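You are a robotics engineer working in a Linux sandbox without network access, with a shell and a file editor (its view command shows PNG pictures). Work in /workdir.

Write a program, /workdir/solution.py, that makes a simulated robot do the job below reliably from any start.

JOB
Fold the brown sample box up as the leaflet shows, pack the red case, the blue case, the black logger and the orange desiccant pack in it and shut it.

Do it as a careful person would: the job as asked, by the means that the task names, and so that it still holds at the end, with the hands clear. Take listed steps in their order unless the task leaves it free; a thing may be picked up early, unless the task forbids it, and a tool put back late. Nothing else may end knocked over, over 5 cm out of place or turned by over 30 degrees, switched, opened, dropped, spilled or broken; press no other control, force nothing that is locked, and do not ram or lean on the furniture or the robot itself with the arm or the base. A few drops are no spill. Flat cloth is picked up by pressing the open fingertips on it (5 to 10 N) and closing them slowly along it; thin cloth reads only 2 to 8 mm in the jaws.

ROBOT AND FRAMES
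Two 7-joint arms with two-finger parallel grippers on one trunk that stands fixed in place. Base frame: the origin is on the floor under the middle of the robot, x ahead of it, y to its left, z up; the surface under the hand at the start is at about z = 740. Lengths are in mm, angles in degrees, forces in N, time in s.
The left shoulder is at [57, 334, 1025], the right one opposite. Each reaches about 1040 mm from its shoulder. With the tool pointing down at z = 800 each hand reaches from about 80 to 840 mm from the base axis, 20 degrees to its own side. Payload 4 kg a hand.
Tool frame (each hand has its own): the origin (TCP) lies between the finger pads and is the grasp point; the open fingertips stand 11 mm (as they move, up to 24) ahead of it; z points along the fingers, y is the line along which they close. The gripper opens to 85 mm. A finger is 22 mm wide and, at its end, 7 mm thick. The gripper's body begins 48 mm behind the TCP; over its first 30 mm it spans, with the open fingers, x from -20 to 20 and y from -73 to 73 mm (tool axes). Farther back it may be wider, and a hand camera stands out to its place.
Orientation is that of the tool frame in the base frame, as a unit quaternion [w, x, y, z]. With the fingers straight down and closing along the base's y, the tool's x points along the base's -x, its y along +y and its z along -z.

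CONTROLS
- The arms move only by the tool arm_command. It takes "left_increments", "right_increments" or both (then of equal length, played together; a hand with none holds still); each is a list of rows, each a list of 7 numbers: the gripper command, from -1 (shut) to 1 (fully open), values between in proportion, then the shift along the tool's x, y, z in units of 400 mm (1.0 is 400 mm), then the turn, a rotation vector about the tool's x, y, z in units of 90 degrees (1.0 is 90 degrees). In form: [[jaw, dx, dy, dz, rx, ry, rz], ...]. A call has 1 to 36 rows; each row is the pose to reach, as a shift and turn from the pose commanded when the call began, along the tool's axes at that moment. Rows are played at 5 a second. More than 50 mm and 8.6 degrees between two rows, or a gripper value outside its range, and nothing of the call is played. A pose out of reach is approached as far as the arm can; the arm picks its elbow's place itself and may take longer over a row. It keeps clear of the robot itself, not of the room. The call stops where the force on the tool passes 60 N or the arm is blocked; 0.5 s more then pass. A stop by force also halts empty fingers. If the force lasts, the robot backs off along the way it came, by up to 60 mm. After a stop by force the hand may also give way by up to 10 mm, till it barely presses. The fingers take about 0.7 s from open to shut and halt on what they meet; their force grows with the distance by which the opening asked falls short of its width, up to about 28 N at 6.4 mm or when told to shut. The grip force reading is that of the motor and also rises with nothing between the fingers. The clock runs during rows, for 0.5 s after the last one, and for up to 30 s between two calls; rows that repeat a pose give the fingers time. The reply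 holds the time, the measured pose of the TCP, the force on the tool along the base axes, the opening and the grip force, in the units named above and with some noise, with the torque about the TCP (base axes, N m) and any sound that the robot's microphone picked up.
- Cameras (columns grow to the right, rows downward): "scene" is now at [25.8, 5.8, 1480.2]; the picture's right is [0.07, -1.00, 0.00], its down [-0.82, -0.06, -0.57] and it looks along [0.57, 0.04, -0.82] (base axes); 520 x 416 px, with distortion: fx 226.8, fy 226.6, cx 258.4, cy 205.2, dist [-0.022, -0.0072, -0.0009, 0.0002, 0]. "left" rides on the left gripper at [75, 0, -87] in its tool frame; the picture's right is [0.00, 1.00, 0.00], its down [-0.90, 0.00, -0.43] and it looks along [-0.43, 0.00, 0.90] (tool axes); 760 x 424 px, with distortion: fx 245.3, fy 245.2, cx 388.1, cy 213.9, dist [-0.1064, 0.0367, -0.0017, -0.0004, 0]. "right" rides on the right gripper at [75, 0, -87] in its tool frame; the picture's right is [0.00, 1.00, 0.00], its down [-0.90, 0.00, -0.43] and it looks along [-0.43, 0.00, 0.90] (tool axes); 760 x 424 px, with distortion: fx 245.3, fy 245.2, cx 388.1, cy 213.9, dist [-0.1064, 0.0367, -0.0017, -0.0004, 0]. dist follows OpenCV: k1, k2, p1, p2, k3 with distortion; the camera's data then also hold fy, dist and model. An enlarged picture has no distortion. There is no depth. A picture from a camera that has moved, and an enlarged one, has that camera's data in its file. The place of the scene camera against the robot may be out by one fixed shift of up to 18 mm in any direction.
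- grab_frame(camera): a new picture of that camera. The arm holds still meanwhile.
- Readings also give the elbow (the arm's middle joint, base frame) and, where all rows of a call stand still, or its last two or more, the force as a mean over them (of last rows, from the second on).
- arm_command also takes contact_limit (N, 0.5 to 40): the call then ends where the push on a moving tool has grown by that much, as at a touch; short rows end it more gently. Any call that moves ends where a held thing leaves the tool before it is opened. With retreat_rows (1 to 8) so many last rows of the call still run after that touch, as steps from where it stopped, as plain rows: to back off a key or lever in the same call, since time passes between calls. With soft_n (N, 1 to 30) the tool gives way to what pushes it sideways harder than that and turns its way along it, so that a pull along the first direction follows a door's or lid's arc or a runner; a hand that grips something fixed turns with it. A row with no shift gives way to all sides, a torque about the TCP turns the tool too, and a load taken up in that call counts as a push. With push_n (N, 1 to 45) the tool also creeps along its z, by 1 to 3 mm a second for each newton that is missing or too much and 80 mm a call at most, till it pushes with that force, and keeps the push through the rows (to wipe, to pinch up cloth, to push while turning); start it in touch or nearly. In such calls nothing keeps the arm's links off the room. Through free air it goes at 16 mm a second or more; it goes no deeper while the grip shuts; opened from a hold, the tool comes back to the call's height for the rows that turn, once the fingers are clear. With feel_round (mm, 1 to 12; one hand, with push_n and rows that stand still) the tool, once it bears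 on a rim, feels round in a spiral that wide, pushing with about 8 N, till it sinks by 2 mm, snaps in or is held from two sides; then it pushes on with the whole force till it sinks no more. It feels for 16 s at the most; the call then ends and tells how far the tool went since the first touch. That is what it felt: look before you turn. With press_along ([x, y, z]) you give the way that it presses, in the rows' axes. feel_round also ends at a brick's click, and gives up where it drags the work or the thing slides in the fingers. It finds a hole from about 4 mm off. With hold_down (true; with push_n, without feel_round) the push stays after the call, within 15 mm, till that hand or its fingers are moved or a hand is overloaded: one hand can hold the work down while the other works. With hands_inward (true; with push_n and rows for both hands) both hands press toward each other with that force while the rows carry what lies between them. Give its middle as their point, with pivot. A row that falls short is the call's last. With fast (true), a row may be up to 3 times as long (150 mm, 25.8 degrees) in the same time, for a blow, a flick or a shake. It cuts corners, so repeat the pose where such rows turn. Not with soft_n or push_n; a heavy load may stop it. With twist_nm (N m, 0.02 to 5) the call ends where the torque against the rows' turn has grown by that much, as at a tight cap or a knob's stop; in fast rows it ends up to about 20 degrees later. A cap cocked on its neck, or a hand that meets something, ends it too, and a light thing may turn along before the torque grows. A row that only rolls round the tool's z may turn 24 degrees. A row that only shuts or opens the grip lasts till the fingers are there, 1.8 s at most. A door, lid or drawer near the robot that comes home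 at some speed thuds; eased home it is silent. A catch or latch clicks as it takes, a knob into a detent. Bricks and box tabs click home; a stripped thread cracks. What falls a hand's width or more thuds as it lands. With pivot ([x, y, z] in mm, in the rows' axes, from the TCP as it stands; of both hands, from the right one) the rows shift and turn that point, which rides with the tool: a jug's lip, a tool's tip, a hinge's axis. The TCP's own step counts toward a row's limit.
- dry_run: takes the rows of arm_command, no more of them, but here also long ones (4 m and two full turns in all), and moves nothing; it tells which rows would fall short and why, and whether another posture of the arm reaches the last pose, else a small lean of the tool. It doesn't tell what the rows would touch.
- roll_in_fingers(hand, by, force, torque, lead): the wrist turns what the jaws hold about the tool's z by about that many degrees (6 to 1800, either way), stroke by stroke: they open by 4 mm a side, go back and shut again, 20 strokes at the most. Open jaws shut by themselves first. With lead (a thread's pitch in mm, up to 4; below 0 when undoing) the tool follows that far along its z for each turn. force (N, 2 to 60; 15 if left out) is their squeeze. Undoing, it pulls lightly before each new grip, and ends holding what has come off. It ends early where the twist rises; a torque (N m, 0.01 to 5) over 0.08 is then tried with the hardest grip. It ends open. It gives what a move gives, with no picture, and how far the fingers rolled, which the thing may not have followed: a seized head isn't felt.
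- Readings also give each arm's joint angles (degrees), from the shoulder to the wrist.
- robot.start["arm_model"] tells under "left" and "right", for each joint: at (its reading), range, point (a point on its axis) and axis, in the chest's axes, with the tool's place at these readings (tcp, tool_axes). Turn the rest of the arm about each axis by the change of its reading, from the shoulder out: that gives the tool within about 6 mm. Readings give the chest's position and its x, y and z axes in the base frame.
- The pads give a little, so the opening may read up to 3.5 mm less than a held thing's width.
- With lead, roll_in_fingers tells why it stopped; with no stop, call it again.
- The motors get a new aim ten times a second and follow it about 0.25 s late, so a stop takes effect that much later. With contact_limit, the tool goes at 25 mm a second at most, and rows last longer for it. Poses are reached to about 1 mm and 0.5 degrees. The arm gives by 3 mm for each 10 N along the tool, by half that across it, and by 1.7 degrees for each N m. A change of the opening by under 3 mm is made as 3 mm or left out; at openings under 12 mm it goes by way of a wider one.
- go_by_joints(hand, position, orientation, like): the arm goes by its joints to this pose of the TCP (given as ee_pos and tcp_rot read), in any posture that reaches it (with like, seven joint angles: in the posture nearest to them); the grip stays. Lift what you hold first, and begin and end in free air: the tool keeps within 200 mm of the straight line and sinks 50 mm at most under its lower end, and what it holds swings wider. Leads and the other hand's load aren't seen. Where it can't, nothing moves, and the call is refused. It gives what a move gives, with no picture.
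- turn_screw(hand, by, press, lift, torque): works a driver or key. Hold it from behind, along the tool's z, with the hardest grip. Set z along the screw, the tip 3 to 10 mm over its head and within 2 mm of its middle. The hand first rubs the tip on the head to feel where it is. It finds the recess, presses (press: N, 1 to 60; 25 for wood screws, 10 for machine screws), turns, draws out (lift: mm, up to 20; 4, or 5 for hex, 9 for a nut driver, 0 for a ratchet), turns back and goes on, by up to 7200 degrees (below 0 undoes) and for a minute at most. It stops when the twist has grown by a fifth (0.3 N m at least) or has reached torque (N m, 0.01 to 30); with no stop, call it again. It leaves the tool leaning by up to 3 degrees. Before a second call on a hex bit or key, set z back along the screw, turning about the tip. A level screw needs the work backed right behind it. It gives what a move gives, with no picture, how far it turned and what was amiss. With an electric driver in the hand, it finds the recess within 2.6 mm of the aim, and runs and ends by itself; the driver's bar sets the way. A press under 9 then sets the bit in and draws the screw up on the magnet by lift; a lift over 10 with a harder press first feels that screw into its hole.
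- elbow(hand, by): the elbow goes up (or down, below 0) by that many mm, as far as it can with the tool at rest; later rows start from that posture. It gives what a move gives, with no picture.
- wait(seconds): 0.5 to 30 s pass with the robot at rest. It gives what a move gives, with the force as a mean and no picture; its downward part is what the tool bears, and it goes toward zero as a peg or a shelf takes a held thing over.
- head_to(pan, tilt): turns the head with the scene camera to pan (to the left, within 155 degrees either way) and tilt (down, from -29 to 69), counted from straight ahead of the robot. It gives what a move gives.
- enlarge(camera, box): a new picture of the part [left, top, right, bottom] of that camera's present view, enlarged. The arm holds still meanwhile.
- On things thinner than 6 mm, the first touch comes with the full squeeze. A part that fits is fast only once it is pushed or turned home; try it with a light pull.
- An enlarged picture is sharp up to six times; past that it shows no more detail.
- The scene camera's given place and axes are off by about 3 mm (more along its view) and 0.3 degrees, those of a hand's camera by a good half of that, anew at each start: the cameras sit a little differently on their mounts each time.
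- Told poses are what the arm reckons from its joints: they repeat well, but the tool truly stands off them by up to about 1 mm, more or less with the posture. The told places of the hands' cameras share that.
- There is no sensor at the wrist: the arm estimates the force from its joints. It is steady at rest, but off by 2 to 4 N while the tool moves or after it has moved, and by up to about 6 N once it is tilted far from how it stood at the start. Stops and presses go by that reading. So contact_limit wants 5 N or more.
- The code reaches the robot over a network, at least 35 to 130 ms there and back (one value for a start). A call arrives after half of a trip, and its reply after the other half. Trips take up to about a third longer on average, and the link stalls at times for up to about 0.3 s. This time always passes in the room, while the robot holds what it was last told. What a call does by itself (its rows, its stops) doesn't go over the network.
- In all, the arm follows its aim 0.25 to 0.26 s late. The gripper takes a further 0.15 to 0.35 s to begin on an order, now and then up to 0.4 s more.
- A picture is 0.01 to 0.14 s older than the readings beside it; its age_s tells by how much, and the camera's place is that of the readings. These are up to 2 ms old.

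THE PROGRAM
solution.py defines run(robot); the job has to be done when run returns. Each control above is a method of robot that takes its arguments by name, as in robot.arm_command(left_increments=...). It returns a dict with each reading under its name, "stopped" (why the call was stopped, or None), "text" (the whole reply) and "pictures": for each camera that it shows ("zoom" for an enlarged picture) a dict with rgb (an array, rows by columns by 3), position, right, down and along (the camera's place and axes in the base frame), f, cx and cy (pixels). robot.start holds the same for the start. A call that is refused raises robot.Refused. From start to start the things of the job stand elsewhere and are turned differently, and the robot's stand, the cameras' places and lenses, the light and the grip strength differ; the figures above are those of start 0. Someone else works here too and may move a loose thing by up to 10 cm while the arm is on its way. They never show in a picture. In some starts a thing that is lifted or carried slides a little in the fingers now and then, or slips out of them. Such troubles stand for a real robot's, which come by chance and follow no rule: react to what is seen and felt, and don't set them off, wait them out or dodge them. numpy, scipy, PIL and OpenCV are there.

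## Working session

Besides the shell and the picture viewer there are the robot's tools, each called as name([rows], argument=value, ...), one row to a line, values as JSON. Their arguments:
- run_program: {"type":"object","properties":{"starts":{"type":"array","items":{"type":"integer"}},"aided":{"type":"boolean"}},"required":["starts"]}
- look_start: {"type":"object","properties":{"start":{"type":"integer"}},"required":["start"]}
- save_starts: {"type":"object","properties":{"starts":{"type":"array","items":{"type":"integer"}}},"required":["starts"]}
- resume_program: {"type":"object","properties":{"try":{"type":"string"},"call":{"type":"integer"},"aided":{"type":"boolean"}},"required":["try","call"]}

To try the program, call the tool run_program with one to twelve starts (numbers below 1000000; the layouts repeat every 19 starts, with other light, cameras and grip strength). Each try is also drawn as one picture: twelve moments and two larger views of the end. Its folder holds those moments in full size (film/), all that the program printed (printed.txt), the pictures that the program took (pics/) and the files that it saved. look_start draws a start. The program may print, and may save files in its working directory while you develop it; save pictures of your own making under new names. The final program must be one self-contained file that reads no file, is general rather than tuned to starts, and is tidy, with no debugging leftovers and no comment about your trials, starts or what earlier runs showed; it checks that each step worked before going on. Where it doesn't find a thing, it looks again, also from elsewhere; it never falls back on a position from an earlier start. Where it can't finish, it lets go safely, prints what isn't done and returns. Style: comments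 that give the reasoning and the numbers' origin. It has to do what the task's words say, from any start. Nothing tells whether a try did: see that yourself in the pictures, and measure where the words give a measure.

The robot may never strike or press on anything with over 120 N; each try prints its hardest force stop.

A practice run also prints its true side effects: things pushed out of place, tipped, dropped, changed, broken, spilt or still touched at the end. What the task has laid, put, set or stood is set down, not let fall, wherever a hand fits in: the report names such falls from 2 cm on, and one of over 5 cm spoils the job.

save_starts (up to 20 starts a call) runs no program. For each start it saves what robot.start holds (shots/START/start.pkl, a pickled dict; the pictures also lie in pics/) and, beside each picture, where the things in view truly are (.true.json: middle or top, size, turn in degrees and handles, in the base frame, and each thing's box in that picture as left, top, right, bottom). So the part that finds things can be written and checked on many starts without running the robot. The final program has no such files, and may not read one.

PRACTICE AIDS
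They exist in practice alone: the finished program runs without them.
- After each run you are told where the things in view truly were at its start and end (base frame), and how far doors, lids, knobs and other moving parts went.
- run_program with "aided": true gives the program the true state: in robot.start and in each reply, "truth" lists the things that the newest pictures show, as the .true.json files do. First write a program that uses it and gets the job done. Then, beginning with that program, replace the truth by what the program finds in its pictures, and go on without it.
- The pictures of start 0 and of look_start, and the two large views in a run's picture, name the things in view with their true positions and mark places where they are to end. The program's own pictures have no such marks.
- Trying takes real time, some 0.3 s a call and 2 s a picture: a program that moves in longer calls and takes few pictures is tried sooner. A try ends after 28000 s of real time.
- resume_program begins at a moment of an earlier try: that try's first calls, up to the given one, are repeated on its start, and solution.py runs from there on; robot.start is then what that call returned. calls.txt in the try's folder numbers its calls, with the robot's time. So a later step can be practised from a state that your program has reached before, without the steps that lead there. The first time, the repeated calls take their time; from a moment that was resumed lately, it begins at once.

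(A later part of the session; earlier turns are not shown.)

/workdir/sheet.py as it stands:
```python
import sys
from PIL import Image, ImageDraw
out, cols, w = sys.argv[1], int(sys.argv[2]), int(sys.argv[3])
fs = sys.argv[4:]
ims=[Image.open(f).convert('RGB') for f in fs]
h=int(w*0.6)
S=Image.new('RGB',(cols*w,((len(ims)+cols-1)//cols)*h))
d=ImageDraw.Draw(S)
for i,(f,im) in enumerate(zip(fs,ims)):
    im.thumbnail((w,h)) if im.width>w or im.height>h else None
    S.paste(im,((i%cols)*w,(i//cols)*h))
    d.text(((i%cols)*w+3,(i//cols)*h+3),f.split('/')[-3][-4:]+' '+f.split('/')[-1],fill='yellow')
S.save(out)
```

```bash
cd /workdir; python3 sheet.py v/a.png 4 480 $(for d in runs/094_start*; do ls $d/pics/*_zoom.png | tail -4 | head -1; ls $d/pics/*_zoom.png | tail -1; done); ls runs/093_start1956/pics | awk -F_ '$1>405 && $1<460' | tr '\n' ' '; echo; ls runs/093_start1964/pics | awk -F_ '$1>400' | tr '\n' ' '; echo; ls runs/094_start1969/pics | awk -F_ '$1>400' | tr '\n' ' '; cmp solution.py runs/094_start1974/solution.py && echo same
```

```text
406_zoom.json 406_zoom.png 408_zoom.json 408_zoom.png 410_zoom.json 410_zoom.png 412_zoom.json 412_zoom.png 415_left.json 415_left.png 421_zoom.json 421_zoom.png 433_left.json 433_left.png 437_left.json 437_left.png 442_zoom.json 442_zoom.png 454_left.json 454_left.png 457_left.json 457_left.png 
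401_left.json 401_left.png 402_right.json 402_right.png 409_zoom.json 409_zoom.png 410_left.json 410_left.png 411_right.json 411_right.png 420_zoom.json 420_zoom.png 421_left.json 421_left.png 422_right.json 422_right.png 425_zoom.json 425_zoom.png 427_zoom.json 427_zoom.png 429_zoom.json 429_zoom.png 431_zoom.json 431_zoom.png 436_left.json 436_left.png 441_zoom.json 441_zoom.png 453_left.json 453_left.png 458_left.json 458_left.png 463_zoom.json 463_zoom.png 475_left.json 475_left.png 480_left.json 480_left.png 487_zoom.json 487_zoom.png 499_left.json 499_left.png 504_left.json 504_left.png 518_zoom.json 518_zoom.png 519_left.json 519_left.png 520_right.json 520_right.png 524_left.json 524_left.png 527_left.json 527_left.png 534_zoom.json 534_zoom.png 547_left.json 547_left.png 550_left.json 550_left.png 553_left.json 553_left.png 556_left.json 556_left.png 559_left.json 559_left.png 561_zoom.json 561_zoom.png 562_left.json 562_left.png 572_zoom.json 572_zoom.png 573_left.json 573_left.png 574_right.json 574_right.png 577_zoom.json 577_zoom.png 578_left.json 578_left.png 579_right.json 579_right.png 595_zoom.json 595_zoom.png 596_left.json 596_left.png 597_right.json 597_right.png 
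401_left.json 401_left.png 402_right.json 402_right.png 415_zoom.json 415_zoom.png 416_left.json 416_left.png 417_right.json 417_right.png 424_zoom.json 424_zoom.png 425_left.json 425_left.png 426_right.json 426_right.png 438_zoom.json 438_zoom.png 439_left.json 439_left.png 440_right.json 440_right.png 442_zoom.json 442_zoom.png 444_zoom.json 444_zoom.png 446_zoom.json 446_zoom.png 448_zoom.json 448_zoom.png 453_left.json 453_left.png 458_zoom.json 458_zoom.png 471_left.json 471_left.png 476_left.json 476_left.png 481_zoom.json 481_zoom.png 494_left.json 494_left.png 499_left.json 499_left.png 504_zoom.json 504_zoom.png 511_zoom.json 511_zoom.png 512_left.json 512_left.png 513_right.json 513_right.png 516_left.json 516_left.png 520_left.json 520_left.png 525_zoom.json 525_zoom.png 536_left.json 536_left.png 540_left.json 540_left.png 546_zoom.json 546_zoom.png 557_left.json 557_left.png 560_left.json 560_left.png 563_left.json 563_left.png 566_left.json 566_left.png 569_left.json 569_left.png 571_zoom.json 571_zoom.png 572_left.json 572_left.png 582_zoom.json 582_zoom.png 583_left.json 583_left.png 584_right.json 584_right.png 587_zoom.json 587_zoom.png 588_left.json 588_left.png 589_right.json 589_right.png 604_zoom.json 604_zoom.png 605_left.json 605_left.png 606_right.json 606_right.png same
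```

View /workdir/v/a.png

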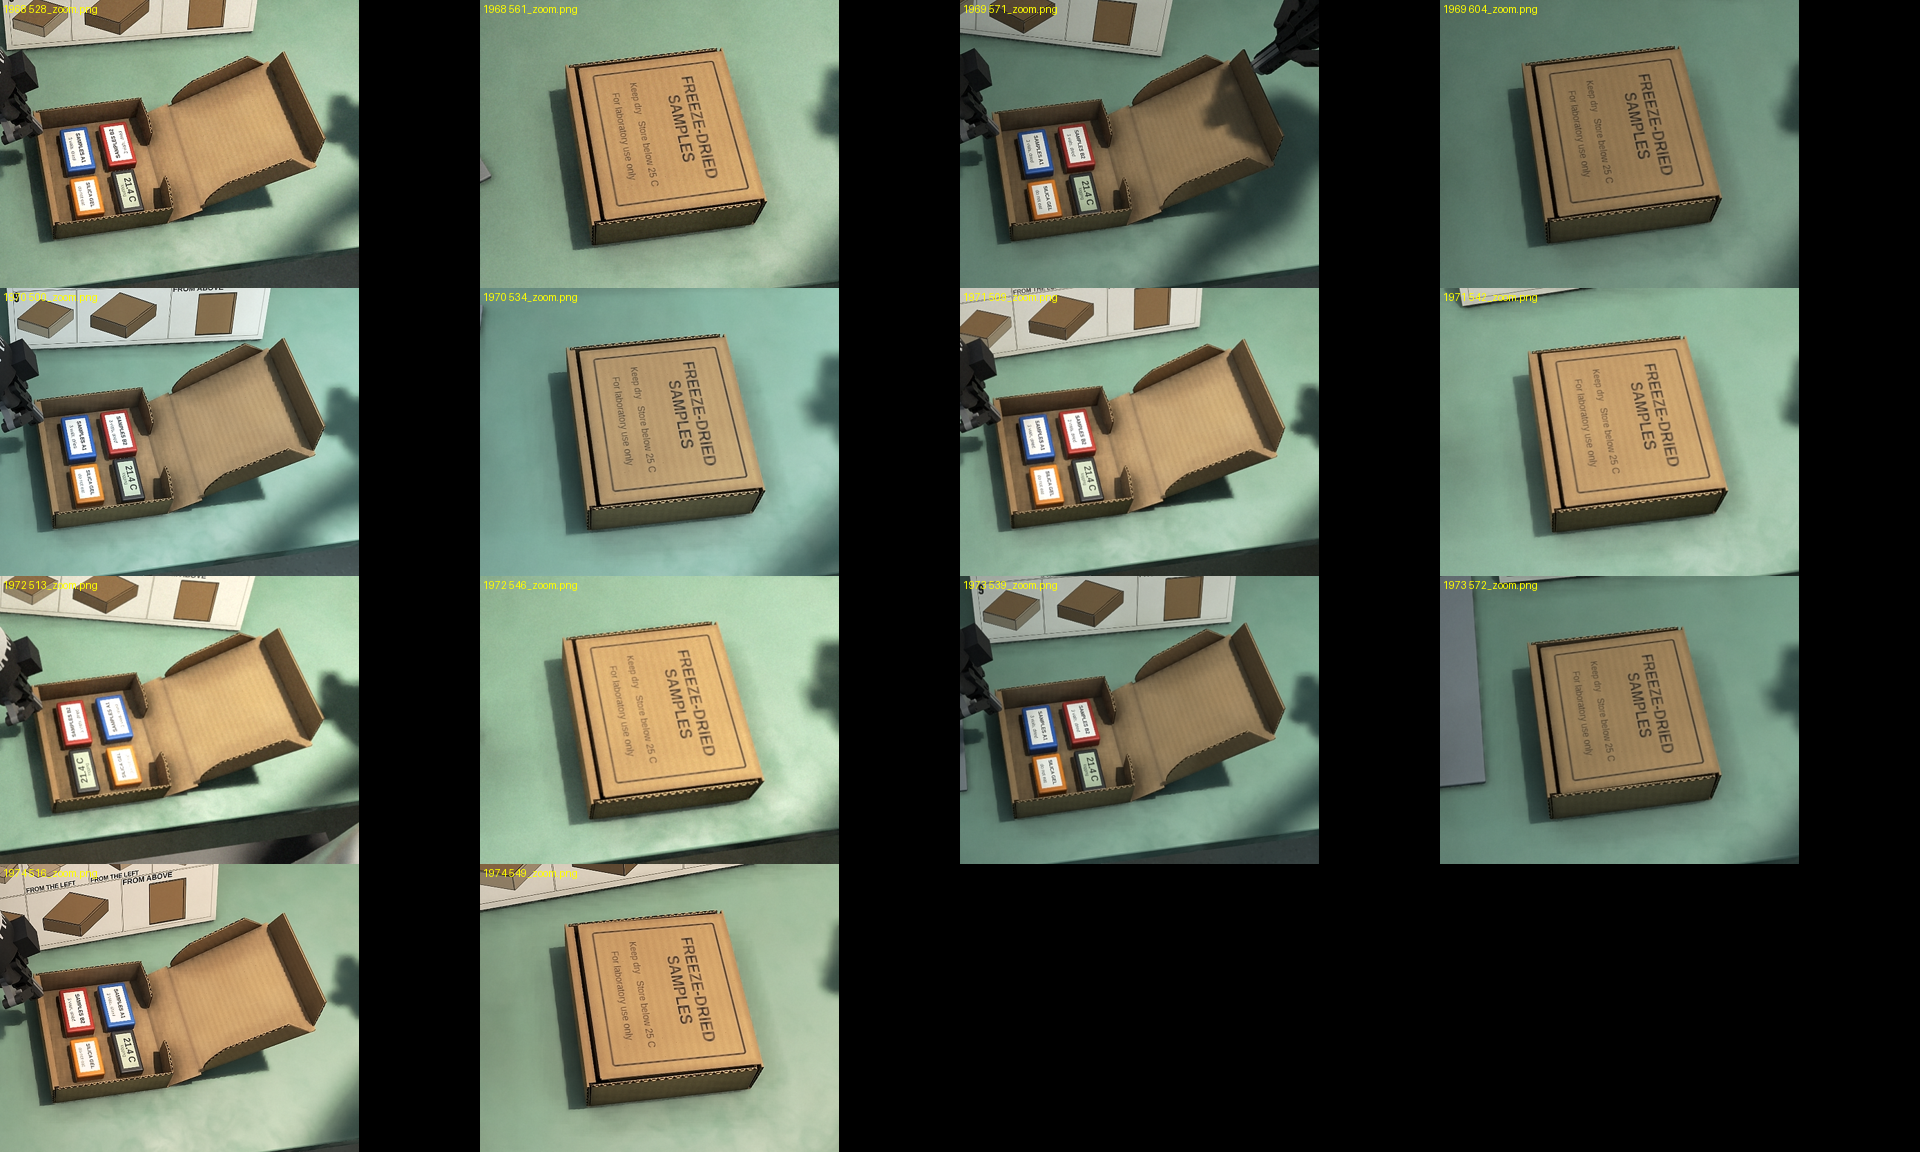

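```bash
cd /workdir; A=runs/093_start1956/pics; B=runs/093_start1964/pics; C=runs/094_start1969/pics; L=$(ls $A | grep _left.png | awk -F_ '$1>455 && $1<500' | head -3 | sed "s|^|$A/|"); python3 sheet.py v/a.png 3 640 $L $B/504_left.png $B/524_left.png $B/527_left.png $C/499_left.png $C/516_left.png $C/520_left.png
```

```text
(no output)
```

View /workdir/v/a.png

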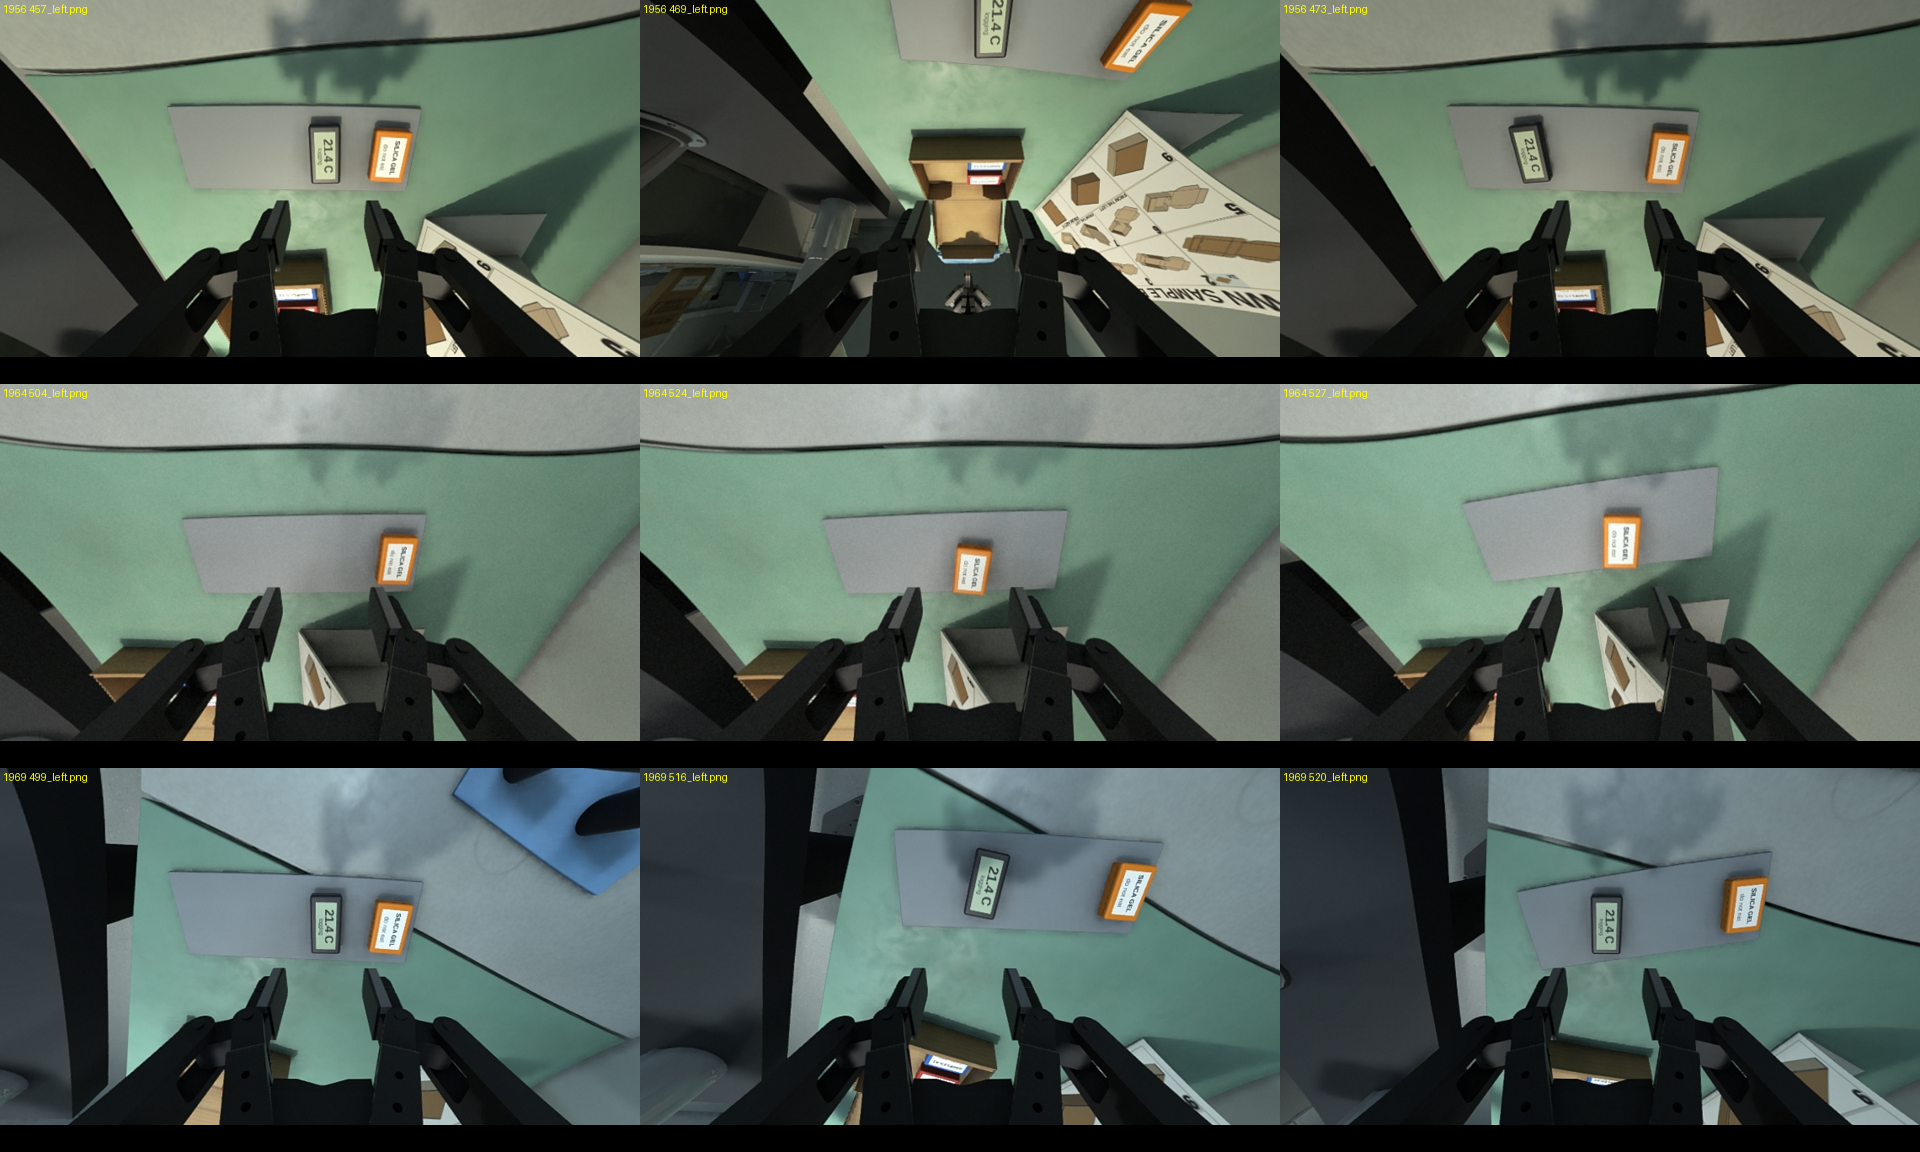

